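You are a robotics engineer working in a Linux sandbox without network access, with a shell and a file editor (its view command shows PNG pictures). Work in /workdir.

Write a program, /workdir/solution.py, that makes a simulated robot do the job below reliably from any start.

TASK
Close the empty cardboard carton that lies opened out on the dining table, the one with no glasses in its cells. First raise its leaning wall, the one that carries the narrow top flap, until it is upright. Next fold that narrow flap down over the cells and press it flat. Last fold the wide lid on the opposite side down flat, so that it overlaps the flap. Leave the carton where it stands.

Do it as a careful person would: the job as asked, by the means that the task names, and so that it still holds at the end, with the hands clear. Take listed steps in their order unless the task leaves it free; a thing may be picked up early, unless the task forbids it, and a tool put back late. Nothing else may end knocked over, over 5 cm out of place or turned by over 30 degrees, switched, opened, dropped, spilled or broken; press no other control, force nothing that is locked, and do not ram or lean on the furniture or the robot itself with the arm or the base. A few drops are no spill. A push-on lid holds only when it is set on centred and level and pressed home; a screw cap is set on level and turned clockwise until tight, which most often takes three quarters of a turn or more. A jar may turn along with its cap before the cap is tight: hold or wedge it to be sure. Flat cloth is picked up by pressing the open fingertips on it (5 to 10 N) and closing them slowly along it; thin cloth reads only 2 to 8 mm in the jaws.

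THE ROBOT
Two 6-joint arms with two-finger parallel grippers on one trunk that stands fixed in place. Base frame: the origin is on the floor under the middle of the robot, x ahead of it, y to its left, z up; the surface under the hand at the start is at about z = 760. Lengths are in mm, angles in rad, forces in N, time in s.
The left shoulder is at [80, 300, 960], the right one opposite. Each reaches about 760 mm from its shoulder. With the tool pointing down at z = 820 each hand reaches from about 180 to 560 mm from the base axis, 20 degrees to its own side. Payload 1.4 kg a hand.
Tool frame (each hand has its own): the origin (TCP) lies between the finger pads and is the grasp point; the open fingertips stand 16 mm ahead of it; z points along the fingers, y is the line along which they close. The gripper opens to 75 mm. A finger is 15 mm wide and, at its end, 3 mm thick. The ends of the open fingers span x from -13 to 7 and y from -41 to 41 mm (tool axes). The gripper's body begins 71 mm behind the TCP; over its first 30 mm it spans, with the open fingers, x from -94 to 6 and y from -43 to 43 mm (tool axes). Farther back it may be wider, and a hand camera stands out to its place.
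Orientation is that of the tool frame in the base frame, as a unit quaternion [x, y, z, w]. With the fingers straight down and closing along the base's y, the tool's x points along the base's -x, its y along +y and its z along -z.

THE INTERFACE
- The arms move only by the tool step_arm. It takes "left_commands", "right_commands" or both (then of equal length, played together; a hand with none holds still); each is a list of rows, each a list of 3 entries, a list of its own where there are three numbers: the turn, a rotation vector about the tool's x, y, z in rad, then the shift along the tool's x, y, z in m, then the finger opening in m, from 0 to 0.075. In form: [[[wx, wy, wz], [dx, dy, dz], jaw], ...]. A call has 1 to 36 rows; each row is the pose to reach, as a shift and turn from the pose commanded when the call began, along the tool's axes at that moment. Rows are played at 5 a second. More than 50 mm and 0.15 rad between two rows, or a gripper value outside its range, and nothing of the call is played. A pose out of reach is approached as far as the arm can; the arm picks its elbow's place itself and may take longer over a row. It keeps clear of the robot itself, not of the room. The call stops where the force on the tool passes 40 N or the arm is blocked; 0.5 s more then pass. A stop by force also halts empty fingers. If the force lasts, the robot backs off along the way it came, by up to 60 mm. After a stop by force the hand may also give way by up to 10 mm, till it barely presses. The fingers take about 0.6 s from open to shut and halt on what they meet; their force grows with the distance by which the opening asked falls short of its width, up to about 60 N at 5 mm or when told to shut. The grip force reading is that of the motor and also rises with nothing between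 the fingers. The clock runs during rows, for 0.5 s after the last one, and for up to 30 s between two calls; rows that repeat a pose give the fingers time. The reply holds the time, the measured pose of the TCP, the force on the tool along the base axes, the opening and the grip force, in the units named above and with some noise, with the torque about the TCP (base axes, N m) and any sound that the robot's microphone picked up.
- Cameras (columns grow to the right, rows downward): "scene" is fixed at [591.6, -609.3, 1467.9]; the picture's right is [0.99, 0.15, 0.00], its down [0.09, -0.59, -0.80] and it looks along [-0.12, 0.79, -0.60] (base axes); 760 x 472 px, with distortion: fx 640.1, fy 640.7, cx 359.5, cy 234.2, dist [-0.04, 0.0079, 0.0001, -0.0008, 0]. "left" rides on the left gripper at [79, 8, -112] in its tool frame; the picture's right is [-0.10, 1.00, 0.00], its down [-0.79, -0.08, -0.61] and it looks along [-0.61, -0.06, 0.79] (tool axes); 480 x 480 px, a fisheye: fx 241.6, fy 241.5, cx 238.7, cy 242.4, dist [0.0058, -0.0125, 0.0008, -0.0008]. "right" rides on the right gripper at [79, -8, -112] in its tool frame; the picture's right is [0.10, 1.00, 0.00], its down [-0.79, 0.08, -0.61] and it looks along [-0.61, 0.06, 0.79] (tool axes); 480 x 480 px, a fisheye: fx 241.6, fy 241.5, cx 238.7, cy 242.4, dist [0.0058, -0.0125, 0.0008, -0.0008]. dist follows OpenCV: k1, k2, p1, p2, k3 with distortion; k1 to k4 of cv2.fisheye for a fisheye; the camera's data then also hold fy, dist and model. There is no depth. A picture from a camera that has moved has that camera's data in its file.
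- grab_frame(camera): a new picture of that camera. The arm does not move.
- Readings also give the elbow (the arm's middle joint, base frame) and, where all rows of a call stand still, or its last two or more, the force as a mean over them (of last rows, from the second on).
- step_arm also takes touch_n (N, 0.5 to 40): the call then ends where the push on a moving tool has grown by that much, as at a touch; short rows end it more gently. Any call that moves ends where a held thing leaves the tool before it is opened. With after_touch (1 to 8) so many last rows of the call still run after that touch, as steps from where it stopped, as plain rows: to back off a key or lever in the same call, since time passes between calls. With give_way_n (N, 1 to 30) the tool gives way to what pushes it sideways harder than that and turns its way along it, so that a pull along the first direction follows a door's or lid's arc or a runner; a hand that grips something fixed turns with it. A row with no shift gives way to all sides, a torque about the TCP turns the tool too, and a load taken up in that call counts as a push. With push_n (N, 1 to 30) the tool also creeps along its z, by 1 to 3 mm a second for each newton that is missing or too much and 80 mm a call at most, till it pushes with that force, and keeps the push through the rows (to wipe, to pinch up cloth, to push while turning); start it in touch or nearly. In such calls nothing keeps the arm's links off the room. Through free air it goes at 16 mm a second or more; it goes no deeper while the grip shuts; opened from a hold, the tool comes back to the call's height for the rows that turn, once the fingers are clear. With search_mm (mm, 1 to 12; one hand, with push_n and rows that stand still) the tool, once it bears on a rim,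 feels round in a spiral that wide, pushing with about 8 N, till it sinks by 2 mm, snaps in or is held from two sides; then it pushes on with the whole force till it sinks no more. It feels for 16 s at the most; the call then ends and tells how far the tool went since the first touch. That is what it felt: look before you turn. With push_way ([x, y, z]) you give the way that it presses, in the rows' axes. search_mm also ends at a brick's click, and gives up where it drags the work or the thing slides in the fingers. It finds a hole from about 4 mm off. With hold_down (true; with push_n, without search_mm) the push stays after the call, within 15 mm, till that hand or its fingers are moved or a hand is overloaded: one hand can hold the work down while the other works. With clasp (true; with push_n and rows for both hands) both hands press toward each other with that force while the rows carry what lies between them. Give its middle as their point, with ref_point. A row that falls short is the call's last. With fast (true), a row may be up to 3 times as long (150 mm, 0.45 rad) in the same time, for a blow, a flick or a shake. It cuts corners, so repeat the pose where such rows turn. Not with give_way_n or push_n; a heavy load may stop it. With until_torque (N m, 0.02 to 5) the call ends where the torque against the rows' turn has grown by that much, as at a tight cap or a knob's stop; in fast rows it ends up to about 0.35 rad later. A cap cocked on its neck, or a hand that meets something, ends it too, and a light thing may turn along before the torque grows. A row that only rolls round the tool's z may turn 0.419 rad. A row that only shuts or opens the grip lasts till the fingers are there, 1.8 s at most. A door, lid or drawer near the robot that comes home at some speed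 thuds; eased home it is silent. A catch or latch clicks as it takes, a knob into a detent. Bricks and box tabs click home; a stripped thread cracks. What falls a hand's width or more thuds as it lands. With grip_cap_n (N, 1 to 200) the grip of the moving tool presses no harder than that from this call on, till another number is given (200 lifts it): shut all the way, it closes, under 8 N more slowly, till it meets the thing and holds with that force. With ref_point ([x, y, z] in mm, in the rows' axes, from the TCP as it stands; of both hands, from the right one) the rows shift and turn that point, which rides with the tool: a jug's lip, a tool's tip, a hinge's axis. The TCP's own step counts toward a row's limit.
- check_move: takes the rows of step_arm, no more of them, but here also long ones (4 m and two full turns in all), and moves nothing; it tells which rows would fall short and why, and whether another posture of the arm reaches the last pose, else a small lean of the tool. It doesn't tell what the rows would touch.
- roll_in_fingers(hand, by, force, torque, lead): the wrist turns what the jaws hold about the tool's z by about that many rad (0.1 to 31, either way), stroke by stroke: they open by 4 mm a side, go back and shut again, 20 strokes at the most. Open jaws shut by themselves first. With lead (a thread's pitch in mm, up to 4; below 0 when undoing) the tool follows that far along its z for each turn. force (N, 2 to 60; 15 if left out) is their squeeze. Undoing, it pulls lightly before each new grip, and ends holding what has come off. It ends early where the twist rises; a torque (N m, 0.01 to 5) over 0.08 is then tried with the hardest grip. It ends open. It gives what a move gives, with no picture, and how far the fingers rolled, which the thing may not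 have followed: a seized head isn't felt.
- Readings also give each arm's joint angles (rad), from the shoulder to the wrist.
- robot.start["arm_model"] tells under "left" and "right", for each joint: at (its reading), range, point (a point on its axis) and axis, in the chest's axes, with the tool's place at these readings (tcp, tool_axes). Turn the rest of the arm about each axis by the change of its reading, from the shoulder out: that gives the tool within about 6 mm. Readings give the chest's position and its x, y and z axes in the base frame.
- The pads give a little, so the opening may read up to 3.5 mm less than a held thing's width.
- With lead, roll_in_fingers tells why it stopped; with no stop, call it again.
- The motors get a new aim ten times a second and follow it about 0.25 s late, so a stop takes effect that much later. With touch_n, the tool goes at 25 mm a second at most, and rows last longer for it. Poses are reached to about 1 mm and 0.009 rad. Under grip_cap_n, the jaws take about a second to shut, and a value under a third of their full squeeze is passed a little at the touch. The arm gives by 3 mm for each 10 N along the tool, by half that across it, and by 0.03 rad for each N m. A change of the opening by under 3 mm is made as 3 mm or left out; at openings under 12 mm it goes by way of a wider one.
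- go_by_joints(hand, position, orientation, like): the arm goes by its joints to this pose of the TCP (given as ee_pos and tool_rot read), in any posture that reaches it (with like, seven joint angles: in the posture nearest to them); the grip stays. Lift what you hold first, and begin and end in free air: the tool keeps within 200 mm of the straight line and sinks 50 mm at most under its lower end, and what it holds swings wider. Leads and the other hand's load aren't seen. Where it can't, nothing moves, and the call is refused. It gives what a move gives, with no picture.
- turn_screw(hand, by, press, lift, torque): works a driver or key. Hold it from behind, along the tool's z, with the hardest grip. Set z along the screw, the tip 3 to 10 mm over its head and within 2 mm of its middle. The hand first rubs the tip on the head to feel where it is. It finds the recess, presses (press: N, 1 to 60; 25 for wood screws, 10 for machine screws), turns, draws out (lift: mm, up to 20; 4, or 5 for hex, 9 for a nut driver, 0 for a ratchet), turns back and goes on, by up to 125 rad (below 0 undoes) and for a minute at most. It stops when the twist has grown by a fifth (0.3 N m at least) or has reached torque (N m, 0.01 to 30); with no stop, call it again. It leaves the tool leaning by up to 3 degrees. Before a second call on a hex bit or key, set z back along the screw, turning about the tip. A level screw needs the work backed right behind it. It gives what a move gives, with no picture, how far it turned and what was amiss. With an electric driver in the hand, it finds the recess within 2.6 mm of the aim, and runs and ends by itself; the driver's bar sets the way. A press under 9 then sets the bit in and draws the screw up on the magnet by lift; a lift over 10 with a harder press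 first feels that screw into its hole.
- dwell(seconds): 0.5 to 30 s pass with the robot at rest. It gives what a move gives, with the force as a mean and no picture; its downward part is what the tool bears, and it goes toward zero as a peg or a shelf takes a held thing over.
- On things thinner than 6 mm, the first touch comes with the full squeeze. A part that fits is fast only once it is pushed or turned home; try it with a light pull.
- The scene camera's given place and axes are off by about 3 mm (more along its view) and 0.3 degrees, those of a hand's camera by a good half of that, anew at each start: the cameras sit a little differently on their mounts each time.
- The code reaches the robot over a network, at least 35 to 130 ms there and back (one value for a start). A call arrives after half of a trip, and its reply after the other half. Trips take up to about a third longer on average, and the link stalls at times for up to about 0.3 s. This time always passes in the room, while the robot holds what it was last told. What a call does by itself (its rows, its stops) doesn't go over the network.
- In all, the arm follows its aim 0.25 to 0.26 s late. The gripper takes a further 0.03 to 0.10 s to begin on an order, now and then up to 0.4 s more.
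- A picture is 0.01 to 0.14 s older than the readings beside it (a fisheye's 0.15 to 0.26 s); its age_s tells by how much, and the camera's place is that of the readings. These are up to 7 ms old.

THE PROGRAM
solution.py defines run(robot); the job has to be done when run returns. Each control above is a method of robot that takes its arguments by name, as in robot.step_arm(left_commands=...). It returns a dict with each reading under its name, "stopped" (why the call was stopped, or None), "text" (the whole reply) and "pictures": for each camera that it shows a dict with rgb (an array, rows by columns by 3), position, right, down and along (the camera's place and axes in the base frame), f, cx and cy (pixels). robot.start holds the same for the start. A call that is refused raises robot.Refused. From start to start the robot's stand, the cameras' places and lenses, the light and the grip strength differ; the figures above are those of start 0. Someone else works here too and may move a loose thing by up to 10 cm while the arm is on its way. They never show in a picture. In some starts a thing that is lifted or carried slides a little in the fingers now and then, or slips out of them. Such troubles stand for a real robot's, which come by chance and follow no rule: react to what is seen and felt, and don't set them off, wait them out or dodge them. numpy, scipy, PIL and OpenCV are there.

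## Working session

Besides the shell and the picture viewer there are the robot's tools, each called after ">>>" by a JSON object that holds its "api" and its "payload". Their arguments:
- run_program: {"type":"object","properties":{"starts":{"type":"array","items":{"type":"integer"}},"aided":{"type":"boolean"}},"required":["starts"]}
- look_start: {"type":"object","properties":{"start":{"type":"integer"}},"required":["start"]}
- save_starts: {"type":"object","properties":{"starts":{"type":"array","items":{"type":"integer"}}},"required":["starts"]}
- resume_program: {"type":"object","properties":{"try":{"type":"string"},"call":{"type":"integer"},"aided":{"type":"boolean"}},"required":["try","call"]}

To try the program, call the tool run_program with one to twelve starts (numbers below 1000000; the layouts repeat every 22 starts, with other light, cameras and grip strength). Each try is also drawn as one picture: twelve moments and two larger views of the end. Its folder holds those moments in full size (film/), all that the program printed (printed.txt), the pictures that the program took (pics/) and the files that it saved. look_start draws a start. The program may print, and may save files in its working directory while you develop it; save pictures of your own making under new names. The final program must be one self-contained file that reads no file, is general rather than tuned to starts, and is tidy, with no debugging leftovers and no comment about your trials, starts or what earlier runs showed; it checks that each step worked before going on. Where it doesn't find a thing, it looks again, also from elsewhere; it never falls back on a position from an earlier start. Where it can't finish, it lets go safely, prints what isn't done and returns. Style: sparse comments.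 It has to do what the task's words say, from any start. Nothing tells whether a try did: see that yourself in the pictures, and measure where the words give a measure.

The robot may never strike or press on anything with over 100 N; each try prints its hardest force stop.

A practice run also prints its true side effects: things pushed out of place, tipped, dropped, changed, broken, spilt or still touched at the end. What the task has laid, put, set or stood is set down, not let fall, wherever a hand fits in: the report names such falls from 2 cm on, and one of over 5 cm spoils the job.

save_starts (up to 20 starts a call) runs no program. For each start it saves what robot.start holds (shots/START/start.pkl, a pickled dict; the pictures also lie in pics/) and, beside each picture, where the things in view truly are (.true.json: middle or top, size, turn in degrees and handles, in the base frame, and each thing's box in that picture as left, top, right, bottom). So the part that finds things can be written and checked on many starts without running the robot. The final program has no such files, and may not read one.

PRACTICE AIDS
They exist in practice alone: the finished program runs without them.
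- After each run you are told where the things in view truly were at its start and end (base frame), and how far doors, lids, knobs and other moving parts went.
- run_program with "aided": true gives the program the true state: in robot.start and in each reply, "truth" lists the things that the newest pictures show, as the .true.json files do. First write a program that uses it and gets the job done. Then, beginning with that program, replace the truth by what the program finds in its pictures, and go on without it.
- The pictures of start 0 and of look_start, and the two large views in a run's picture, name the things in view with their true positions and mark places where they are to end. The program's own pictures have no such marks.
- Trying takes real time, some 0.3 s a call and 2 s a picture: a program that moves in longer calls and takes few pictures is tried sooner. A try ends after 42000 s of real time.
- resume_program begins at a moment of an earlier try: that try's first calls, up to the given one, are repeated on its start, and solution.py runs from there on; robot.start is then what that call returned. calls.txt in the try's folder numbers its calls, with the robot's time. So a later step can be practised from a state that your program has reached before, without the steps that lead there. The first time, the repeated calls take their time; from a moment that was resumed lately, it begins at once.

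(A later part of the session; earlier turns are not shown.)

```bash
cd /workdir/dev; wc core.py; cat core.py
```

```text
  834  4683 38908 core.py
"""Close the opened-out carton: raise its wall, fold the narrow flap, fold the wide lid.

The carton is too light to stay put by itself, so one hand always holds it while the other folds.
Carton frame: origin under its middle, u along the hinges, v from the leaning wall to the lid, z up.
Lengths are in mm; hinge angles are in degrees, 0 when shut.
"""
import copy
from contextlib import suppress

import cv2
import numpy as np
from scipy.spatial.transform import Rotation

HANDS = ("left", "right")
TABLE_Z = 760.0
UP = np.array([0.0, 0.0, 1.0])

HALF, RIM, DIVIDER, CARD = 104.0, 65.5, 27.0, 2.6
WALL_HINGE, LID_HINGE = np.array([-82.0, 2.0]), np.array([82.0, 70.0])
WALL_WIDTH, FLAP_WIDTH, TUCK_WIDTH, LID_WIDTH = 65.5, 54.0, 21.5, 126.0
CROSS_WALLS = (-103.0, -51.5, 0.0, 51.5, 103.0)
HINGES = WALL, FLAP, LID = 0, 1, 2
STEPS = ("raise the wall", "fold the flap", "fold the lid")
OPENED_OUT, WIDEST = (45.0, 90.0, 100.0), (90.0, 100.0, 100.0)
SHUT_WITHIN = 4.0

TIP = 16.0
STRADDLE = 0.03
PINCH_N, PRESS_N = 15, 3.8
TRAVEL_Z = 225.0
ATTEMPTS = 5
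DIRECTIONS = 12


class Trouble(Exception):
    pass


# Geometry

def unit(v):
    return np.asarray(v, float) / np.linalg.norm(v)


def heading(degrees):
    return np.array([np.cos(np.radians(degrees)), np.sin(np.radians(degrees))])


def turn(vector):
    return cv2.Rodrigues(np.asarray(vector, float))[0]


def turn_vector(R):
    return Rotation.from_matrix(R).as_rotvec()


def pose(p, R):
    T = np.eye(4)
    T[:3, :3], T[:3, 3] = R, p
    return T


def twist(x):
    return pose(x[:3], turn(x[3:6]))


def between(A, B):
    D = np.linalg.inv(A) @ B
    return np.r_[D[:3, 3], turn_vector(D[:3, :3])]


def apply(T, points):
    return np.asarray(points, float) @ T[:3, :3].T + T[:3, 3]


def shifted(T, by):
    return pose(T[:3, 3] + by, T[:3, :3])


def turned_about(point, vector):
    R = turn(vector)
    return pose(point - R @ point, R)


def standing(x, y, z, yaw):
    return pose((x, y, z), turn(yaw * UP))


def tool_axes(azimuth, dip, roll):
    z = np.r_[heading(azimuth) * heading(dip)[0], -heading(dip)[1]]
    y = np.r_[heading(azimuth + 90), 0]
    return np.c_[np.cross(y, z), y, z] @ turn(np.radians(roll) * UP)


def read_pose(reading, hand):
    return pose(reading[hand + "_ee_pos"], Rotation.from_quat(reading[hand + "_tool_rot"]).as_matrix())


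def read_joints(reading, hand):
    return np.array(reading[hand + "_joint angles"])[Arm.JOINTS]


class Arm:
    JOINTS = [0, 1, 3, 4, 5, 6]

    def __init__(self, start, hand):
        model = start["arm_model"][hand]
        chest = pose(start["chest position"], Rotation.from_matrix(np.transpose(start["chest axes"])).as_matrix())
        self.at = np.array(model["at"])[self.JOINTS]
        self.low, self.high = np.array(model["range"])[self.JOINTS].T
        self.points = apply(chest, model["point"])[self.JOINTS]
        self.axes = np.array([chest[:3, :3] @ unit(model["axis"][i]) for i in self.JOINTS])
        self.tool = chest @ pose(model["tcp"], Rotation.from_matrix(np.transpose(model["tool_axes"])).as_matrix())

    def chain(self, q):
        T, points, axes = np.eye(4), [], []
        for point, axis, angle in zip(self.points, self.axes, q - self.at):
            points.append(apply(T, point))
            axes.append(T[:3, :3] @ axis)
            T = T @ turned_about(point, axis * angle)
        return T @ self.tool, np.array(points), np.array(axes)

    def place(self, q):
        return self.chain(q)[0]

    def solve(self, goal, offsets):
        """Joint readings that truly put the tool at goal, or None."""
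        q = self.at.copy()
        for _ in range(80):
            T, points, axes = self.chain(q + offsets)
            error = np.r_[goal[:3, 3] - T[:3, 3], 200 * turn_vector(goal[:3, :3] @ T[:3, :3].T)]
            if np.linalg.norm(error) < 0.1:
                return q
            J = np.vstack([np.cross(axes, T[:3, 3] - points).T, 200 * axes.T])
            step = np.linalg.solve(J.T @ J + 100 * np.eye(6), J.T @ error)
            q = np.clip(q + step * min(1, 0.4 / np.abs(step).max()), self.low + 0.05, self.high - 0.05)
        return None


def robot_hulls(reading, arms):
    def box(xs, ys, zs):
        return np.array([(x, y, z) for x in xs for y in ys for z in zs], float)

    ball = 45 * np.vstack([np.eye(3), -np.eye(3), box((-1, 1), (-1, 1), (-1, 1)) / np.sqrt(3)])
    hulls = []
    for hand, arm in arms.items():
        inner = reading[hand + "_finger_gap"] / 2
        parts = [box((-96, 10), (-48, 48), (-70, -104)), box((-78, -10), (-34, 34), (-104, -215))]
        for side in (-1, 1):
            slices = (((-8, 8), 3, (TIP,)), ((-50, 9), 22, (-40,)), ((-88, 10), 24, (-58, -70)))
            parts.append(np.vstack([box(xs, (side * inner, side * (inner + thick)), zs) for xs, thick, zs in slices]))
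        hulls += [apply(read_pose(reading, hand), part) for part in parts]
        joints = arm.chain(read_joints(reading, hand))[1]
        hulls += [np.vstack([joints[i] + ball, joints[i + 1] + ball]) for i in (1, 2, 3)]
    return hulls


# The carton's shape

def profile(angles):
    """(v, z) of the wall's top, the flap's edge, the tuck's edge and the lid's edge."""
    wall, flap, lid = angles
    crease = WALL_HINGE + WALL_WIDTH * heading(90 + wall)
    lip = crease + FLAP_WIDTH * heading(wall + flap)
    return crease, lip, lip + TUCK_WIDTH * heading(wall + flap - 90), LID_HINGE + LID_WIDTH * heading(180 - lid)


def panels(angles):
    crease, lip, tuck, brim = profile(angles)
    spans = [(WALL_HINGE, crease), (crease, lip), (lip, tuck), ((82, 0), LID_HINGE), (LID_HINGE, brim),
             ((DIVIDER, 0), (DIVIDER, RIM)), ((-82, 1), (82, 1))]
    along = [((-HALF, *a), (2 * HALF, 0, 0), (0, *np.subtract(b, a))) for a, b in spans]
    return np.array(along + [((u, -78, 0), (0, 158, 0), (0, 0, RIM)) for u in CROSS_WALLS], float)


def outline(angles):
    """Points on the edges, their directions, and which lie on a cut rim (a bright line, not a step)."""
    crease, lip, tuck, brim = profile(angles)
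    lines = [((u, -76, RIM), (u, 78, RIM), 16, True) for u in CROSS_WALLS]
    lines.append(((-101, DIVIDER, RIM), (101, DIVIDER, RIM), 20, True))
    for side in (-1, 1):
        lines.append(((side * 53, -78, RIM), (side * 101, -78, RIM), 5, True))
        ends = [((-79, RIM), (-79, 0), 6), ((-79, 0), (83, 0), 16), ((83, 0), (83, 70), 7),
                (LID_HINGE, brim, 14), (WALL_HINGE, crease, 7), (crease, lip, 7)]
        lines += [((side * HALF, *a), (side * HALF, *b), count, False) for a, b, count in ends]
    corner = CARD / np.sqrt(2)
    long_edges = (lip + corner * heading(angles[WALL] + angles[FLAP] + 45), brim, (83, 0), (-83, 0.5),
                  tuck, crease + corner * heading(angles[WALL] + 135), (83.3, 71))
    lines += [((-HALF, *a), (HALF, *a), 20, False) for a in long_edges]
    a, b, count, rim = (np.array(column) for column in zip(*lines))
    share = np.concatenate([(np.arange(n) + 0.5) / n for n in count])
    a, span = np.repeat(a, count, 0), np.repeat(b - a, count, 0)
    return a + share[:, None] * span, span / np.linalg.norm(span, axis=1, keepdims=True), np.repeat(rim, count)


def visible(points, eye, angles):
    seen = np.ones(len(points), bool)
    # The outline ends with the tuck's edge, which sinks into the cells, and two creases, which show only when folded.
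    seen[-60:] = np.repeat([angles[FLAP] > 20, angles[FLAP] < 60, angles[LID] < 60], 20)
    rays = eye - points
    for corner, e, f in panels(angles):
        normal = unit(np.cross(e, f))
        gap = (corner - points) @ normal
        t = gap / (rays @ normal + 1e-9)
        hit = points + t[:, None] * rays - corner
        s, r = hit @ e / (e @ e), hit @ f / (f @ f)
        seen &= ~((t > 0) & (np.abs(gap) > 1.6) & (s > 0) & (s < 1) & (r > 0) & (r < 1))
    return seen


# Pictures

class View:
    """One picture, with the robot masked out, against which the carton's outline is matched."""

    def __init__(self, camera, picture, reading, arms):
        self.camera, self.picture = camera, picture
        self.joints = read_joints(reading, camera) if camera in HANDS else None
        self.eye = np.array(picture["position"], float)
        self.axes = np.array([picture[k] for k in ("right", "down", "along")], float)
        self.fisheye = picture.get("model") == "fisheye"
        log = np.log(cv2.GaussianBlur(picture["rgb"].astype(np.float32), (0, 0), 0.9) + 8)
        red, yellow = log[..., 0] - log[..., 1], log[..., 1] - log[..., 2]
        self.features = np.dstack([log.mean(2), 1.2 * red, 0.8 * yellow])
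        self.last = np.array(red.shape[::-1]) - 1
        self.free = self.unobstructed(robot_hulls(reading, arms))
        red, yellow = (cv2.GaussianBlur(c, (0, 0), 1.2) for c in (red, yellow))
        self.card = (red > -0.03) & (red < 0.42) & (yellow > 0.1) & (yellow > red - 0.07) & self.free
        self.evidence = self.edge_maps()

    def project(self, points):
        p = self.picture
        x, y, z = np.moveaxis((points - self.eye) @ self.axes.T, -1, 0)
        k = p.get("dist", np.zeros(5))
        if self.fisheye:
            r = np.hypot(x, y) + 1e-9
            t = np.arctan2(r, z)
            scale = t * np.polyval([k[3], k[2], k[1], k[0], 1], t * t) / r
            a, b = x * scale, y * scale
        else:
            x, y = x / np.maximum(z, 1e-3), y / np.maximum(z, 1e-3)
            r2 = np.minimum(x * x + y * y, 4)
            scale = np.polyval([k[4], k[1], k[0], 1], r2)
            a = x * scale + 2 * k[2] * x * y + k[3] * (r2 + 2 * x * x)
            b = y * scale + 2 * k[3] * x * y + k[2] * (r2 + 2 * y * y)
        return np.clip(np.stack([p["cx"] + p["f"] * a, p["cy"] + p.get("fy", p["f"]) * b], -1), -9999, 9999)

    def ray(self, pixel):
        d = self.axes[2]
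        for _ in range(10):
            miss = (pixel - self.project(self.eye + d)) / self.picture["f"]
            d = unit(d + miss @ self.axes[:2] * (d @ self.axes[2]))
        return d

    def unobstructed(self, hulls):
        free = np.ones(self.features.shape[:2], np.uint8)
        for points in hulls:
            points = points[(points - self.eye) @ self.axes[2] > (5 if self.fisheye else 80)]
            if len(points) > 2:
                pixels = self.project(((points[:, None] + points) / 2).reshape(-1, 3))
                cv2.fillConvexPoly(free, cv2.convexHull(pixels.round().astype(np.int32)), 0)
        if self.fisheye:
            y, x = np.indices(free.shape)
            free[np.hypot(x - self.picture["cx"], y - self.picture["cy"]) > 1.07 * self.picture["f"]] = 0
        return cv2.erode(free, np.ones((7, 7), np.uint8), borderValue=0) > 0

    def edge_maps(self):
        """Evidence for a step and for a bright line, by direction; zero where nothing can be seen."""
        gy, gx = np.gradient(cv2.GaussianBlur(self.features, (0, 0), 0.6), axis=(0, 1))
        hxy, hxx = np.gradient(gx[..., 0])
        hyy = np.gradient(gy[..., 0], axis=0)
        near_card = 0.3 + 0.7 * cv2.dilate(self.card.astype(np.float32), np.ones((7, 7)))
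        maps = np.zeros((2, DIRECTIONS) + self.free.shape, np.float32)
        for i in range(DIRECTIONS):
            c, s = heading(180 * i / DIRECTIONS).astype(np.float32)
            step, step_along = np.square(gx * c + gy * s).sum(2), np.square(gy * c - gx * s).sum(2)
            line = np.maximum(0, -(hxx * c * c + 2 * hxy * c * s + hyy * s * s)) ** 2
            line_along = (hxx * s * s - 2 * hxy * c * s + hyy * c * c) ** 2
            both = step / (step + 9 * step_along + 0.04 ** 2), line / (line + 25 * line_along + 0.03 ** 2)
            for kind, m in enumerate(both):
                m = cv2.dilate(cv2.GaussianBlur(m * near_card, (0, 0), 1.0), np.ones((3, 3)))
                maps[kind, i] = (cv2.GaussianBlur(m, (0, 0), 1.5) - 0.15) * self.free
        return maps

    def edges(self, T, angles):
        """Indices, pixels, normals and kinds of the outline points that face the camera."""
        points, directions, rim = outline(angles)
        world = apply(T, points)
        pixels = self.project(world)
        tangents = self.project(apply(T, points + directions)) - pixels
        length, distance = np.linalg.norm(tangents, axis=1), np.linalg.norm(world - self.eye, axis=1)
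        seen = visible(points, apply(np.linalg.inv(T), self.eye), angles)
        seen &= ((world - self.eye) @ self.axes[2] > 0.3 * distance) & (length * distance > 0.25 * self.picture["f"])
        normals = tangents[seen, ::-1] * (-1, 1) / length[seen, None]
        return np.flatnonzero(seen), pixels[seen], normals, rim[seen]

    def is_free(self, pixels):
        x, y = np.clip(pixels.round().astype(int), 0, self.last).T
        return self.free[y, x]

    def slide(self, T, angles, reach, stride=2):
        """Best evidence for the outline shifted by up to reach pixels, and that shift."""
        _, pixels, normals, rim = self.edges(T, angles)
        way = np.round(np.arctan2(normals[:, 1], normals[:, 0]) * DIRECTIONS / np.pi).astype(int) % DIRECTIONS
        shifts = np.arange(-reach, reach + 1, stride)
        x, y = np.clip(pixels.round().astype(int)[:, None] + shifts[:, None], 0, self.last).transpose(2, 0, 1)
        score = self.evidence[rim.astype(int)[:, None, None], way[:, None, None], y[:, :, None], x[:, None]].sum(0)
        row, column = np.unravel_index(score.argmax(), score.shape)
        return score[row, column], shifts[[column, row]]

    def offsets(self, pixels, normals, rim, reach):
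        """How far along each normal the matching edge lies, and how clear it is."""
        d = np.arange(-reach - 3, reach + 3.1, 0.5)
        cut = 0
        for aside in (-2, 0, 2):
            grid = (pixels + aside * normals[:, ::-1] * (-1, 1))[:, None] + d[:, None] * normals[:, None]
            cut = cut + cv2.remap(self.features, grid.astype(np.float32), None, cv2.INTER_CUBIC,
                                  borderMode=cv2.BORDER_REPLICATE) / 3
        step = np.linalg.norm(cut[:, 8:-4] - cut[:, 4:-8], axis=2)
        flanks = np.sort([cut[:, 12:, 0], cut[:, :-12, 0]], axis=0)
        response = np.where(rim[:, None], cut[:, 6:-6, 0] - 0.3 * flanks[0] - 0.7 * flanks[1], step)
        before, middle, after, d = response[:, :-2], response[:, 1:-1], response[:, 2:], d[7:-7]
        gain = np.maximum(middle, 0) * (middle >= after) * (middle > before)
        gain = gain / (gain + 0.15) * np.exp(-(d / reach) ** 2)
        best = np.arange(len(pixels)), gain.argmax(1)
        a, b, c = before[best], middle[best], after[best]
        fine = np.clip(0.25 * (a - c) / (a - 2 * b + c - 1e-9), -0.5, 0.5)
        return d[best[1]] + fine, np.clip((b - 0.03) / 0.07, 0, 1) * (gain[best] > 0)

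    def fit(self, T, angles, spread, guess):
        """Refine a guessed twist of T and change of the angles, whose prior covariance is spread."""
        x, prior = np.r_[guess, 0, 0, 0], np.linalg.inv(spread)
        nudges = np.diag([0.1] * 3 + [0.001] * 3 + [0.1] * 3)
< truncated lines 336-522 >
...al):
        q = self.arms[hand].solve(goal, self.belief.offsets(hand))
        if q is None:
            raise Trouble(f"the {hand} hand can't reach the carton")
        return self.arms[hand].place(q)

    def row(self, hand, T):
        d = between(self.aim[hand], T)
        return [d[3:].tolist(), (d[:3] / 1000).tolist(), self.jaw[hand]]

    def play(self, paths, step=30.0, rest=2, **options):
        """Run through poses given in terms of the arms' own readings."""
        tracks = {hand: [] for hand in paths}
        for hand, path in paths.items():
            for A, B in zip([self.aim[hand]] + path, path):
                d = between(A, B)
                count = int(np.ceil(max(np.linalg.norm(d[:3]) / step, np.linalg.norm(d[3:]) / 0.12, 1e-3)))
                tracks[hand] += [A @ twist(d * (i + 1) / count) for i in range(count)]
        length = max(map(len, tracks.values())) + rest
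        tracks = {hand: track + track[-1:] * (length - len(track)) for hand, track in tracks.items()}
        for first in range(0, length, 36):
            parts = {hand: track[first:first + 36] for hand, track in tracks.items()}
            rows = {hand + "_commands": [self.row(hand, T) for T in part] for hand, part in parts.items()}
            self.reading = self.robot.step_arm(**rows, **options)
            if self.reading["stopped"] or "out of reach" in self.reading["text"]:
                self.aim.update({hand: read_pose(self.reading, hand) for hand in paths})
                self.adrift |= set(paths)
                raise Trouble(self.reading["stopped"] or "a hand fell short of its aim")
            self.aim.update({hand: part[-1] for hand, part in parts.items()})

    def move(self, paths, **options):
        """Run through true poses in the base frame."""
        self.play({hand: [self.command_for(hand, T) for T in path] for hand, path in paths.items()}, **options)

    def travel(self, goals):
        """Go to true poses over the top of the open carton."""
        paths = {}
        for hand, goal in goals.items():
            ends = [shifted(T, max(0, TABLE_Z + TRAVEL_Z - T[2, 3]) * UP) for T in (self.true_pose(hand), goal)]
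            paths[hand] = [T for T in ends if self.reaches(hand, T)] + [goal]
        self.move(paths, step=40)

    def settle(self, hand, goal, within):
        """Make up for the friction that stops the arm a little short."""
        for _ in range(4):
            miss = goal[:3, 3] - self.true_pose(hand)[:3, 3]
            if np.linalg.norm(miss) < within:
                return
            self.play({hand: [shifted(self.aim[hand], 0.8 * miss * min(1, 6 / np.linalg.norm(miss)))]}, step=4)

    def press(self, hand, way, depth):
        """Lean on the arm's own give: by that depth, and a little farther till the card pushes back."""
        for gone in range(4, depth + 13, 4):
            self.play({hand: [shifted(self.aim[hand], 4 * way)]}, rest=3)
            if -np.dot(self.reading[hand + "_wrist_force"], way) > PRESS_N * (1 if gone >= depth else 2):
                return

    def lift(self, hand, height):
        """Take the load off first, so that the fingertips don't drag the card along."""
        here = read_pose(self.reading, hand)
        self.play({hand: [here, shifted(here, height * UP)]}, step=7, rest=0)

    def poses(self, hand, points, azimuths, dips, roll):
        """Poses with the fingertips at these points of the carton, in the first attitude that reaches them all.

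        Here u counts toward the side hand.
        """
        for dip in dips:
            for azimuth in azimuths:
                R = tool_axes(90 + self.end * (azimuth - 90), dip, self.end * roll)
                goals = [self.belief.carton @ pose(np.multiply(p, (self.end, 1, 1)) - TIP * R[:, 2], R) for p in points]
                if all(self.reaches(hand, goal) for goal in goals):
                    return goals
        raise Trouble(f"the {hand} hand can't reach the carton")

    def front_poses(self, points, dips=(35, 42, 28, 50)):
        return self.poses(self.front, points, (90, 75, 105, 60, 120), dips, -90)

    def side_poses(self, points, dips=(40, 33, 47, 26)):
        return self.poses(self.side, points, (200, 190, 180, 170), dips, 0)

    def viewpoints(self):
        return {self.front: self.front_poses([(10, -170, 165)], (45, 35, 55))[0],
                self.side: self.poses(self.side, [(165, 15, 175)], (180, 165, 195), (65, 55, 45, 35), 0)[0]}

    def open_pinch(self):
        if self.pinching:
            self.pinching, self.jaw[self.side] = False, STRADDLE
            self.play({self.side: [self.aim[self.side]]}, rest=3)

    def let_go(self, hand):
        if hand in self.engaged:
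            self.engaged.discard(hand)
            if hand == self.side:
                self.open_pinch()
            self.lift(hand, 12)
            self.play({hand: [self.aim[hand] @ twist([0, 0, -85, 0, 0, 0])]}, step=15, rest=0)

    def withdraw(self):
        """Take both hands clear, whatever has gone wrong."""
        for hand in (self.side, self.front):
            with suppress(*self.troubles):
                self.let_go(hand)
        for hand, T in self.rest.items():
            with suppress(*self.troubles):
                self.travel({hand: T})
            if hand in self.adrift:
                # Rows are relative; only this absolute move tells again where the arm is commanded to be.
                with suppress(*self.troubles):
                    self.reading = self.robot.go_by_joints(
                        hand=hand, position=T[:3, 3].tolist(), like=list(self.robot.start[hand + "_joint angles"]),
                        orientation=Rotation.from_matrix(T[:3, :3]).as_quat().tolist())
                    self.aim[hand] = read_pose(self.reading, hand) if self.reading["stopped"] else T
                    self.adrift.discard(hand)

    # Looking

    def look(self, cameras, hinges=(), loose=False):
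        """Update the belief from fresh pictures; a loose carton is also sought elsewhere. Counts the good views."""
        views = [View(camera, self.robot.grab_frame(camera=camera)["pictures"][camera], self.reading, self.arms)
                 for camera in cameras]
        places = [None] if self.belief.placed else []
        best_score, best, count, sure = 20, self.belief, 0, False
        for source in views if loose else [None]:
            for place in places + (source.search(self.belief.angles) if source else []):
                belief, fits = self.belief.explain(views, place, hinges)
                good = [fit for fit in fits.values() if fit["good"]]
                score = sum(fit["score"] for fit in good) + (15 if place is None else 0)
                if score > best_score:
                    best_score, best, count = score, belief, len(good)
                    sure = count == len(fits) and max(fit["share"] for fit in good) > 0.8
            if sure:
                break
            places = []
        self.belief = best
        return count

    def note(self, hinges):
        self.shut = self.shut - set(hinges) | {h for h in hinges if self.belief.angles[h] < SHUT_WITHIN}

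    def measure(self, hinges, slack):
        """Read the hinges' angles; the carton may have slid by about slack."""
        for more in (0, 10):
            self.belief.loosen(slack + more)
            if self.look(["scene", self.side, self.front], hinges):
                return self.note(hinges)
        raise Trouble("the pictures don't show how the carton stands")

    def find(self):
        unsure = sorted(self.worked - self.shut)
        if self.look(["scene"], unsure, loose=True):
            return
        for x, y, azimuth in ((330, 220, 40), (420, 300, 60), (380, 330, 0), (300, 130, 10)):
            with suppress(Trouble):
                self.travel({hand: pose((x, sign * y, TABLE_Z + 270), tool_axes(-sign * azimuth, 60, 0))
                             for hand, sign in zip(HANDS, (1, -1))})
            if self.look(["scene", *HANDS], unsure, loose=True):
                return
        raise Trouble("the carton is nowhere to be seen")

    def survey(self):
        """Share out the roles and look at the carton from close by with both hands."""
        for _ in range(3):
            before = self.belief.carton
            shoulders = {hand: apply(np.linalg.inv(before), arm.points[0]) for hand, arm in self.arms.items()}
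            self.front, self.side = sorted(HANDS, key=lambda hand: shoulders[hand][1])
            self.end = 1 if shoulders[self.side][0] > shoulders[self.front][0] else -1
            self.travel(self.viewpoints())
            if self.look(["scene", self.side, self.front], HINGES, loose=True) < 2:
                break
            if not self.worked and self.belief.angles[WALL] < OPENED_OUT[WALL] / 3:
                self.belief = Belief(self.arms)
                raise Trouble("the carton that was found doesn't lie opened out")
            if np.linalg.norm(between(before, self.belief.carton)[:2]) < 25:
                return self.note(HINGES)
        raise Trouble("the carton can't be made out from close by")

    # Holding

    def pinch_poses(self):
        return self.poses(self.side, [(70, DIVIDER, 105), (67, DIVIDER, 49)], (180,), (50, 56, 45, 62, 40), 0)

    def hold_by_divider(self):
        self.jaw[self.side], self.jaw[self.front] = STRADDLE, 0.0
        self.engaged |= set(HANDS)
        before = self.belief.carton
        waiting = self.front_poses([(30, -205, 135)], (24, 30, 36, 45))
        self.move({self.side: self.pinch_poses()[:1], self.front: waiting}, step=20)
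        seen = self.look(["scene", self.side, self.front], loose=True)
        if not seen or np.linalg.norm(between(before, self.belief.carton)[:2]) > 15:
            raise Trouble("the carton has moved")
        self.move({self.side: self.pinch_poses()}, step=8)
        self.belief.loosen(1)
        if not self.look([self.side, "scene"]):
            raise Trouble("the carton isn't under the fingers")
        self.settle(self.side, self.pinch_poses()[1], 2)
        self.pinching, self.jaw[self.side] = True, 0.0
        self.play({self.side: [self.aim[self.side]]}, rest=3, grip_cap_n=PINCH_N)
        self.check_pinch()
        self.measure((), 3)

    def check_pinch(self):
        if self.pinching and not 0.5 < self.reading[self.side + "_finger_gap"] < 6:
            raise Trouble("the fingers don't hold the divider")

    def hold_down(self, hand, poses):
        self.jaw[hand] = 0.0
        self.engaged.add(hand)
        self.move({hand: poses}, step=10)
        self.settle(hand, poses[-1], 3)
        self.press(hand, -UP, 16)

    # Folding

    @staticmethod
    def arc(u, hinge, radius, first, last):
        """Fingertip points just behind a panel that swings from one heading to another."""
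        lag = 4 * np.sign(first - last)
        return [(u, *(hinge + radius * heading(a) + lag * heading(a + 90)))
                for a in np.linspace(first, last, int(abs(first - last) / 7) + 2)]

    def raise_wall(self):
        self.jaw[self.front] = 0.0
        sweep = self.arc(30, WALL_HINGE, 54, 90 + min(self.belief.angles[WALL] + 12, 62), 90)
        clear = min(v for v, _ in profile(self.belief.angles)[:2]) - 35
        approach = [(30, clear - 10, 110), (30, clear, max(sweep[0][2], 38))]
        path = self.front_poses(approach + sweep + [(30, -120, 65)], (22, 27, 33, 40))
        self.move({self.front: path[:3]}, step=15, rest=0)
        self.move({self.front: path[3:-1]}, step=4)
        self.press(self.front, self.belief.carton[:3, 1], 8)
        self.move({self.front: path[-1:] + self.front_poses([(30, -150, 140)])}, step=12)

    def fold_flap(self):
        sweep = self.arc(30, profile((0, 0, 0))[0], 38, min(self.belief.angles[FLAP] + 35, 130), 0)
        path = self.front_poses([(30, -125, 115), *sweep, (15, -75, 125)])
        self.move({self.front: path[:2]}, step=15, rest=0)
        self.move({self.front: path[2:-1]}, step=4)
        self.press(self.front, -UP, 16)
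        self.lift(self.front, 25)
        self.move({self.front: path[-1:]}, step=12)

    def lid_sweep(self):
        return self.arc(60, LID_HINGE, 98, 180 - min(self.belief.angles[LID] + 22, 122), 180)

    def fold_lid(self):
        self.hold_down(self.front, self.front_poses([(15, -68, 110), (15, -68, 77)]))
        if self.pinching:
            self.open_pinch()
            self.lift(self.side, 55)
        self.jaw[self.side] = 0.0
        self.engaged.add(self.side)
        self.move({self.side: self.side_poses([(160, 30, 160), (160, self.lid_sweep()[0][1] + 10, 175)])}, step=25)
        self.measure((), 2)
        path = self.side_poses(self.lid_sweep())
        self.move({self.side: path[:1]}, step=15, rest=0)
        self.move({self.side: path[1:]}, step=7)
        self.press(self.side, -UP, 12)
        self.step_back()

    def push_wall_home(self):
        """For a wall that has come ajar under the shut lid."""
        self.hold_down(self.side, self.side_poses([(60, 40, 120), (60, 40, 85)]))
        self.engaged.add(self.front)
        self.raise_wall()
        self.step_back()

    def step_back(self):
        for hand in (self.front, self.side):
            self.lift(hand, 25)
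        self.move({hand: [T] for hand, T in self.viewpoints().items()}, step=20)
        self.engaged.clear()

    def carry_out(self, hinge, step, checked):
        """Do a step till the pictures show its hinge shut."""
        for _ in range(3):
            if hinge in self.shut:
                return
            self.worked.add(hinge)
            step()
            self.check_pinch()
            self.belief.set_angle(hinge, 0)
            for other in set(checked) - {hinge}:
                self.belief.set_angle(other, self.belief.angles[other])
            self.measure(checked, 3)
        if hinge not in self.shut:
            raise Trouble("the card doesn't stay where it is folded")

    def close_carton(self):
        self.belief.doubt()
        self.find()
        self.survey()
        if self.belief.angles[LID] > 75 and not {WALL, FLAP} <= self.shut:
            self.hold_by_divider()
            self.carry_out(WALL, self.raise_wall, [WALL])
            self.carry_out(FLAP, self.fold_flap, [WALL, FLAP])
            self.carry_out(WALL, self.raise_wall, [WALL])
        self.carry_out(LID, self.fold_lid, [WALL, LID])
        self.carry_out(WALL, self.push_wall_home, [WALL, LID])
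        if not {WALL, LID} <= self.shut:
            raise Trouble("the carton has come ajar")


def run(robot):
    job = Job(robot)
    for _ in range(ATTEMPTS):
        try:
            job.close_carton()
        except job.troubles as trouble:
            reason = trouble
        else:
            return
        finally:
            job.withdraw()
    left = [step for hinge, step in zip(HINGES, STEPS) if hinge not in job.shut] or ["check that the carton is shut"]
    print(f"Not done: {', '.join(left)} ({reason}).")
```

```bash
cd /workdir/dev; cat faults.py; cat modes.json; cat wrap.py; cat ../solution.py
```

```text
"""dev harness: inject faults"""
import sys; sys.path.insert(0,'/workdir/dev')
import numpy as np, core, wrap, json
from core import *
def main(r):
    key='%d_%d'%tuple(r.start['pictures']['scene']['position'][:2])
    mode=json.load(open('/workdir/dev/modes.json'))[key]; print('MODE',mode); wrap.log('MODE',mode)
    if mode in('raise_wall','fold_flap','fold_lid'):
        move=Job.move
        def m(s,paths,**k):
            (h,p),=list(paths.items())[:1]
            if sys._getframe(1).f_code.co_name==mode and len(p)>5:
                Job.move=move; move(s,{h:p[:int(len(p)*0.62)]},**k)
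                s.aim[h]=read_pose(s.reading,h); s.adrift.add(h); raise Trouble('injected')
            move(s,paths,**k)
        Job.move=m
    if mode=='pinch':
        settle=Job.settle
        def st(s,h,goal,w):
            Job.settle=settle; settle(s,h,goal,w); s.play({h:[shifted(s.aim[h],55*UP)]},step=8)
        Job.settle=st
    if mode in('blind','allblind'):
        init=View.__init__
        def i(s,cam,pic,*a):
            if cam=='scene' or mode=='allblind': pic=dict(pic,rgb=np.full_like(pic['rgb'],40))
            init(s,cam,pic,*a)
        View.__init__=i
    if mode=='ajar':
        back=Job.step_back
        def b(s):
            Job.step_back=back; s.lift(s.side,25)
            s.play({s.front:[shifted(s.aim[s.front],-16*s.belief.carton[:3,1])]},step=3); back(s)
        Job.step_back=b
    if mode=='turn':
        j=Job(r); j.find(); j.survey(); j.hold_by_divider()
        c=j.belief.carton[:3,3]; A=j.aim[j.side]
        j.move({j.front:[pose((300,330,1030),tool_axes(0,60,0))]})
        j.play({j.side:[shifted(turned_about(c,np.radians(a)*UP)@A,np.array([a/4,a,0])) for a in range(5,61,5)]},step=6)
        j.open_pinch(); j.lift(j.side,70); j.withdraw()
        j.jaw={h:0.075 for h in HANDS}; j.play({h:[j.rest[h]] for h in HANDS},rest=4)
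        msg=f'MOVED {wrap.state(j.reading)}'; wrap.log(msg); print(msg)
        init=Job.__init__
        def i(s,robot): init(s,robot); s.aim,s.reading=dict(j.aim),j.reading
        Job.__init__=i
    core.run(r)
def run(robot): wrap.run(robot,main)
{"926_93":"turn","912_302":"pinch","1045_128":"blind"}
import sys,pickle,os,time; sys.path.insert(0,'/workdir/dev')
import numpy as np, core
np.set_printoptions(precision=1,suppress=True,linewidth=250)
def tr(l):
    T=l.get('truth')
    if not T: return None
    if isinstance(T,dict): T=T['things']
    return {t['name']:t for t in T}
def state(l):
    T=tr(l)
    if not T or 'shelf carton' not in T: return ''
    c=T['shelf carton']
    return f"| {c['centre'][0]:.0f},{c['centre'][1]:.0f},{c['centre'][2]:.0f} {c['yaw']:.0f} t{c['tilt']} "+' '.join(f"{T['shelf carton '+k]['now']}" for k in['front wall','top flap','lid','slotted tuck','back wall'] if 'shelf carton '+k in T)
LOG=[]
def log(*a): LOG.append(' '.join(map(str,a)))
class Rec:
    def __init__(s,r): s.r=r; s.start=r.start; s.Refused=r.Refused; s.calls=[]
    def __getattr__(s,n):
        def f(**k):
            out=getattr(s.r,n)(**k); s.calls.append((n,k,out)); return out
        return f
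def hook():
    J=core.Job; play=J.play
    def p(self,paths,*a,**k):
        who=[f.f_code.co_name for f in(sys._getframe(1),sys._getframe(2))]; who=who[1] if who[0]=='move' else who[0]
        try: play(self,paths,*a,**k)
        finally:
            l=self.reading; C=self.belief.carton; t=f"{l['clock']:.0f} {who}"
            for h in paths:
                T=np.linalg.inv(C)@self.true_pose(h)
                t+=f" {h[0]} tip{T[:3,3]+16*T[:3,2]} lag{(core.read_pose(l,h)[:3,3]-self.aim[h][:3,3])@C[:3,:3]} F{np.array(l[h+'_wrist_force'])@C[:3,:3]} g{l[h+'_finger_gap']}"
            log(t,l['stopped'] or '',[v for k,v in l.items() if 'out of reach' in k] or '',state(l))
    J.play=p
    B=core.Belief; ab=B.absorb; sc=B.scan
    def a(self,view):
        f=ab(self,view)
        log('     fit',view.camera,f and 'n%d sh%.2f sur%.0f sc%.0f %s'%(f['count'],f['share'],f['surprise'],f['score'],'ok' if f['good'] else 'BAD'),self.x[:3],round(np.degrees(self.x[3])%360-360,1),self.angles); return f
    def s(self,views,h):
        r=sc(self,views,h); log('     scan',h,r); return r
    B.absorb=a; B.scan=s
    ti=core.Trouble.__init__
    def t(self,*a): log('TROUBLE',*a); Exception.__init__(self,*a)
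    core.Trouble.__init__=t
    lk=J.look
    def l(self,cams,*a,**k):
        n=lk(self,cams,*a,**k); b=self.belief
        log('  LOOK',sys._getframe(1).f_code.co_name,n,'of',len(cams),b.x[:3],round(np.degrees(b.x[3])%360-360,1),b.angles,state(self.reading)); return n
    J.look=l
def run(robot,main=None):
    hook(); r=Rec(robot); t=time.process_time()
    try: (main or core.run)(r)
    finally:
        name='/workdir/dev/rec/%d_%d'%tuple(robot.start['pictures']['scene']['position'][:2]); os.makedirs('/workdir/dev/rec',exist_ok=True)
        pickle.dump((robot.start,r.calls),open(name+'.pkl','wb')); open(name+'.txt','w').write('\n'.join(LOG)+'\n'); print(name,'cpu',round(time.process_time()-t),[x for x in LOG if x.startswith('TROUBLE')])
import sys; sys.path.insert(0,'/workdir/dev')
from faults import run
```

```bash
cd /workdir/dev; sed -n 330,526p core.py
```

```text
    def fit(self, T, angles, spread, guess):
        """Refine a guessed twist of T and change of the angles, whose prior covariance is spread."""
        x, prior = np.r_[guess, 0, 0, 0], np.linalg.inv(spread)
        nudges = np.diag([0.1] * 3 + [0.001] * 3 + [0.1] * 3)
        for reach in (8, 6, 4, 3, 2.5, 2.5):
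            found = self.edges(T @ twist(x), angles + x[6:])
            index, pixels, normals, rim = (a[self.is_free(found[1])] for a in found)
            if len(index) < 25:
                return None
            offset, clarity = self.offsets(pixels, normals, rim, reach)
            moved = [self.project(apply(T @ twist(y), outline(angles + y[6:])[0][index])) for y in x + nudges]
            J = ((moved - pixels) * normals).sum(2).T / nudges.diagonal()
            change = np.zeros(9)
            for scale in (0.6, 0.6, 0.3, 0.3, 0.3, 0.3):
                weight = clarity / (1 + ((offset - J @ change) / (reach * scale)) ** 2) ** 2 / 4
                information = J.T @ (weight[:, None] * J) + prior
                change = np.linalg.solve(information, J.T @ (weight * offset) - prior @ x)
            x = x + change
        hits = clarity * (np.abs(offset - J @ change) < 1.5)
        surprise = x @ prior @ x
        return dict(x=x, spread=np.linalg.inv(information), share=hits.mean(), surprise=surprise, count=len(hits),
                    score=(hits - 0.55).sum() - 0.5 * surprise)

    def track(self, T, angles, spread):
        """Fit the outline near where it is expected."""
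        guesses = [np.zeros(6)]
        pixels = self.edges(T, angles)[1]
        pixels = pixels[self.is_free(pixels)]
        if len(pixels) < 25:
            return None
        middle = np.median(pixels, axis=0)
        sight, slid = self.ray(middle), []
        wide = np.trace(spread[3:6, 3:6]) > 0.03 ** 2
        for spin in (-0.04, 0, 0.04) if wide else (0,):
            for depth in (-12, 0, 12) if wide else (0,):
                tried = shifted(turned_about(self.eye, spin * sight) @ T, depth * sight)
                score, shift = self.slide(tried, angles, 44 if wide else 20)
                slid.append((score, turned_about(self.eye, np.cross(sight, self.ray(middle + shift))) @ tried))
        guesses += [between(T, tried) for _, tried in sorted(slid, key=lambda s: -s[0])[:2]]
        fits = [self.fit(T, angles, spread, guess) for guess in guesses]
        return max(filter(None, fits), key=lambda f: f["score"], default=None)

    def search(self, angles):
        """Likely (x, y, z, yaw) of the carton anywhere within reach, best first."""
        card = cv2.blur(self.card.astype(np.float32), (31, 31))
        found = []
        for x in range(300, 801, 100):
            for y in range(-400, 401, 100):
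                middle = np.array([x, y, TABLE_Z + 50])
                distance, pixel = np.linalg.norm(middle - self.eye), self.project(middle)
                i, j = np.clip(pixel.astype(int), 0, self.last)
                ahead = (middle - self.eye) @ self.axes[2] > 0.3 * distance
                if not ahead or np.abs(pixel - (i, j)).max() > 40 or card[j, i] < 0.15:
                    continue
                reach = min(75, int(66 * self.picture["f"] / distance))
                for yaw in np.radians(range(0, 360, 5)):
                    score, shift = self.slide(standing(x, y, TABLE_Z, yaw), angles, reach, 3)
                    found.append((score, pixel + shift, yaw))
        places = []
        for _, pixel, yaw in sorted(found, key=lambda f: -f[0])[:60]:
            d = self.ray(pixel)
            p = self.eye + d * (TABLE_Z + 50 - self.eye[2]) / min(d[2], -0.05)
            if all(np.hypot(p[0] - a, p[1] - b) > 20 or np.cos(yaw - c) < 0.99 for a, b, _, c in places):
                places.append((p[0], p[1], TABLE_Z, yaw))
        return places[:5]


class Belief:
    """Kalman filter over the carton's place and hinges, the arms' joint offsets and the scene camera's error."""

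    PLACE, ANGLES = slice(0, 4), slice(4, 7)
    ERRORS = {"left": slice(7, 13), "right": slice(13, 19), "scene": slice(19, 25)}

    def __init__(self, arms):
        self.arms, self.placed = arms, False
        self.x = np.r_[0, 0, TABLE_Z, 0, OPENED_OUT, np.zeros(18)]
        self.doubt()

    @property
    def carton(self):
        return standing(*self.x[self.PLACE])

    @property
    def angles(self):
        return self.x[self.ANGLES].copy()

    def offsets(self, hand):
        return self.x[self.ERRORS[hand]]

    def doubt(self):
        joints, scene = np.radians([1, 1.5, 2, 2.5, 2.5, 2.5]), np.repeat([4, 0.006], 3)
        self.P = np.diag(np.square(np.r_[10, 10, 2, 0.06, 4, 3, 4, joints, joints, scene]))

    def reset(self, i, value, sigma):
        self.P[i], self.P[:, i] = 0, 0
        self.x[i], self.P[i, i] = value, sigma ** 2

    def set_angle(self, hinge, value):
        self.reset(self.ANGLES.start + hinge, value, 4)

    def loosen(self, shift):
        self.P[[0, 1, 3], [0, 1, 3]] += np.square([shift, shift, shift / 150])

    def moved_to(self, place):
        other = copy.copy(self)
        other.x, other.P, other.placed = self.x.copy(), self.P.copy(), True
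        if place is not None:
            for i, sigma in ((0, 25), (1, 25), (3, 0.12)):
                other.reset(i, place[i], sigma)
        return other

    def apparent(self, view, x=None):
        """The carton's pose as it appears from where the camera is said to be."""
        x = self.x if x is None else x
        error = x[self.ERRORS[view.camera]]
        if view.joints is None:
            wrong = shifted(turned_about(view.eye, error[3:]), error[:3])
        else:
            arm = self.arms[view.camera]
            wrong = arm.place(view.joints) @ np.linalg.inv(arm.place(view.joints + error))
        return wrong @ standing(*x[self.PLACE])

    def absorb(self, view):
        """Match the outline in a view and, if it fits, learn from it. Returns the fit, or None if out of sight."""
        T = self.apparent(view)
        G = np.zeros((9, len(self.x)))
        G[:6] = np.transpose([between(T, self.apparent(view, y)) for y in self.x + 1e-4 * np.eye(len(self.x))]) / 1e-4
        G[6:, self.ANGLES] = np.eye(3)
        play = (1.0, 0.001) if view.joints is None else (2.0, 0.007)
        lever = np.eye(9)
        lever[:3, 3:6] = np.cross(np.eye(3), apply(np.linalg.inv(T), view.eye))
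        spread = G @ self.P @ G.T + lever @ np.diag(np.square(np.repeat([*play, 0.7], 3))) @ lever.T
        fit = view.track(T, self.angles, spread)
        if fit:
            fit["good"] = fit["share"] > 0.62 and fit["surprise"] < 45
            if fit["good"]:
                gain = self.P @ G.T @ np.linalg.inv(spread)
                self.x = self.x + gain @ fit["x"]
                self.P = self.P + gain @ (fit["spread"] - spread) @ gain.T
        return fit

    def scan(self, fits, hinge):
        """The hinge's angle that the views support best, out of all it can take."""
        views = [(view, self.apparent(view), 4 if fit["good"] else 12) for view, fit in fits.items()]
        angles, tried, scores = self.angles, np.arange(0, WIDEST[hinge] + 6, 2.0), []
        for angles[hinge] in tried:
            scores.append(sum(view.slide(T, angles, reach)[0] for view, T, reach in views))
        return tried[np.argmax(scores)]

    def explain(self, views, place, hinges):
        """A new belief with the carton near that place and these hinges read afresh, and its fits by view."""
        prior, rivals = self.moved_to(place), []
        for _ in range(3):
            belief = prior.moved_to(None)
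            fits = {view: fit for view in views if (fit := belief.absorb(view))}
            rivals.append((belief, fits))
            scanned = {hinge: belief.scan(fits, hinge) for hinge in hinges if fits}
            wrong = [hinge for hinge in scanned if abs(scanned[hinge] - belief.angles[hinge]) > 6]
            if not wrong:
                break
            for hinge in wrong:
                prior.set_angle(hinge, scanned[hinge])
        return max(rivals, key=lambda rival: sum(fit["score"] for fit in rival[1].values()))


# The job

class Job:
    """The front hand stands before the leaning wall, the side hand at one end of the carton."""

    def __init__(self, robot):
        self.robot, self.reading = robot, robot.start
        self.troubles = Trouble, robot.Refused
        self.arms = {hand: Arm(robot.start, hand) for hand in HANDS}
        self.belief = Belief(self.arms)
        self.aim = {hand: read_pose(robot.start, hand) for hand in HANDS}
        self.rest = {hand: shifted(T, 80 * UP) for hand, T in self.aim.items()}
        self.jaw = {hand: float(np.clip(robot.start[hand + "_finger_gap"] / 1000, 0, 0.075)) for hand in HANDS}
        self.front, self.side, self.end = "left", "right", 1
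        self.engaged, self.adrift, self.pinching = set(), set(), False
        self.worked, self.shut = set(), set()

    # Moving

    def true_pose(self, hand):
        return self.arms[hand].place(read_joints(self.reading, hand) + self.belief.offsets(hand))

    def reaches(self, hand, goal):
        return self.arms[hand].solve(goal, self.belief.offsets(hand)) is not None

    def command_for(self, hand, goal):
        q = self.arms[hand].solve(goal, self.belief.offsets(hand))
        if q is None:
            raise Trouble(f"the {hand} hand can't reach the carton")
        return self.arms[hand].place(q)

    def row(self, hand, T):
```

```bash
cp /workdir/dev/core.py /workdir/solution.py; cd /workdir; python -m pyflakes solution.py 2>&1 | head; python -c "import ast;ast.parse(open('solution.py').read());print('ok')"; grep -n "open(\|truth\|pickle" solution.py
```

```text
python3.13: No module named pyflakes
ok
```

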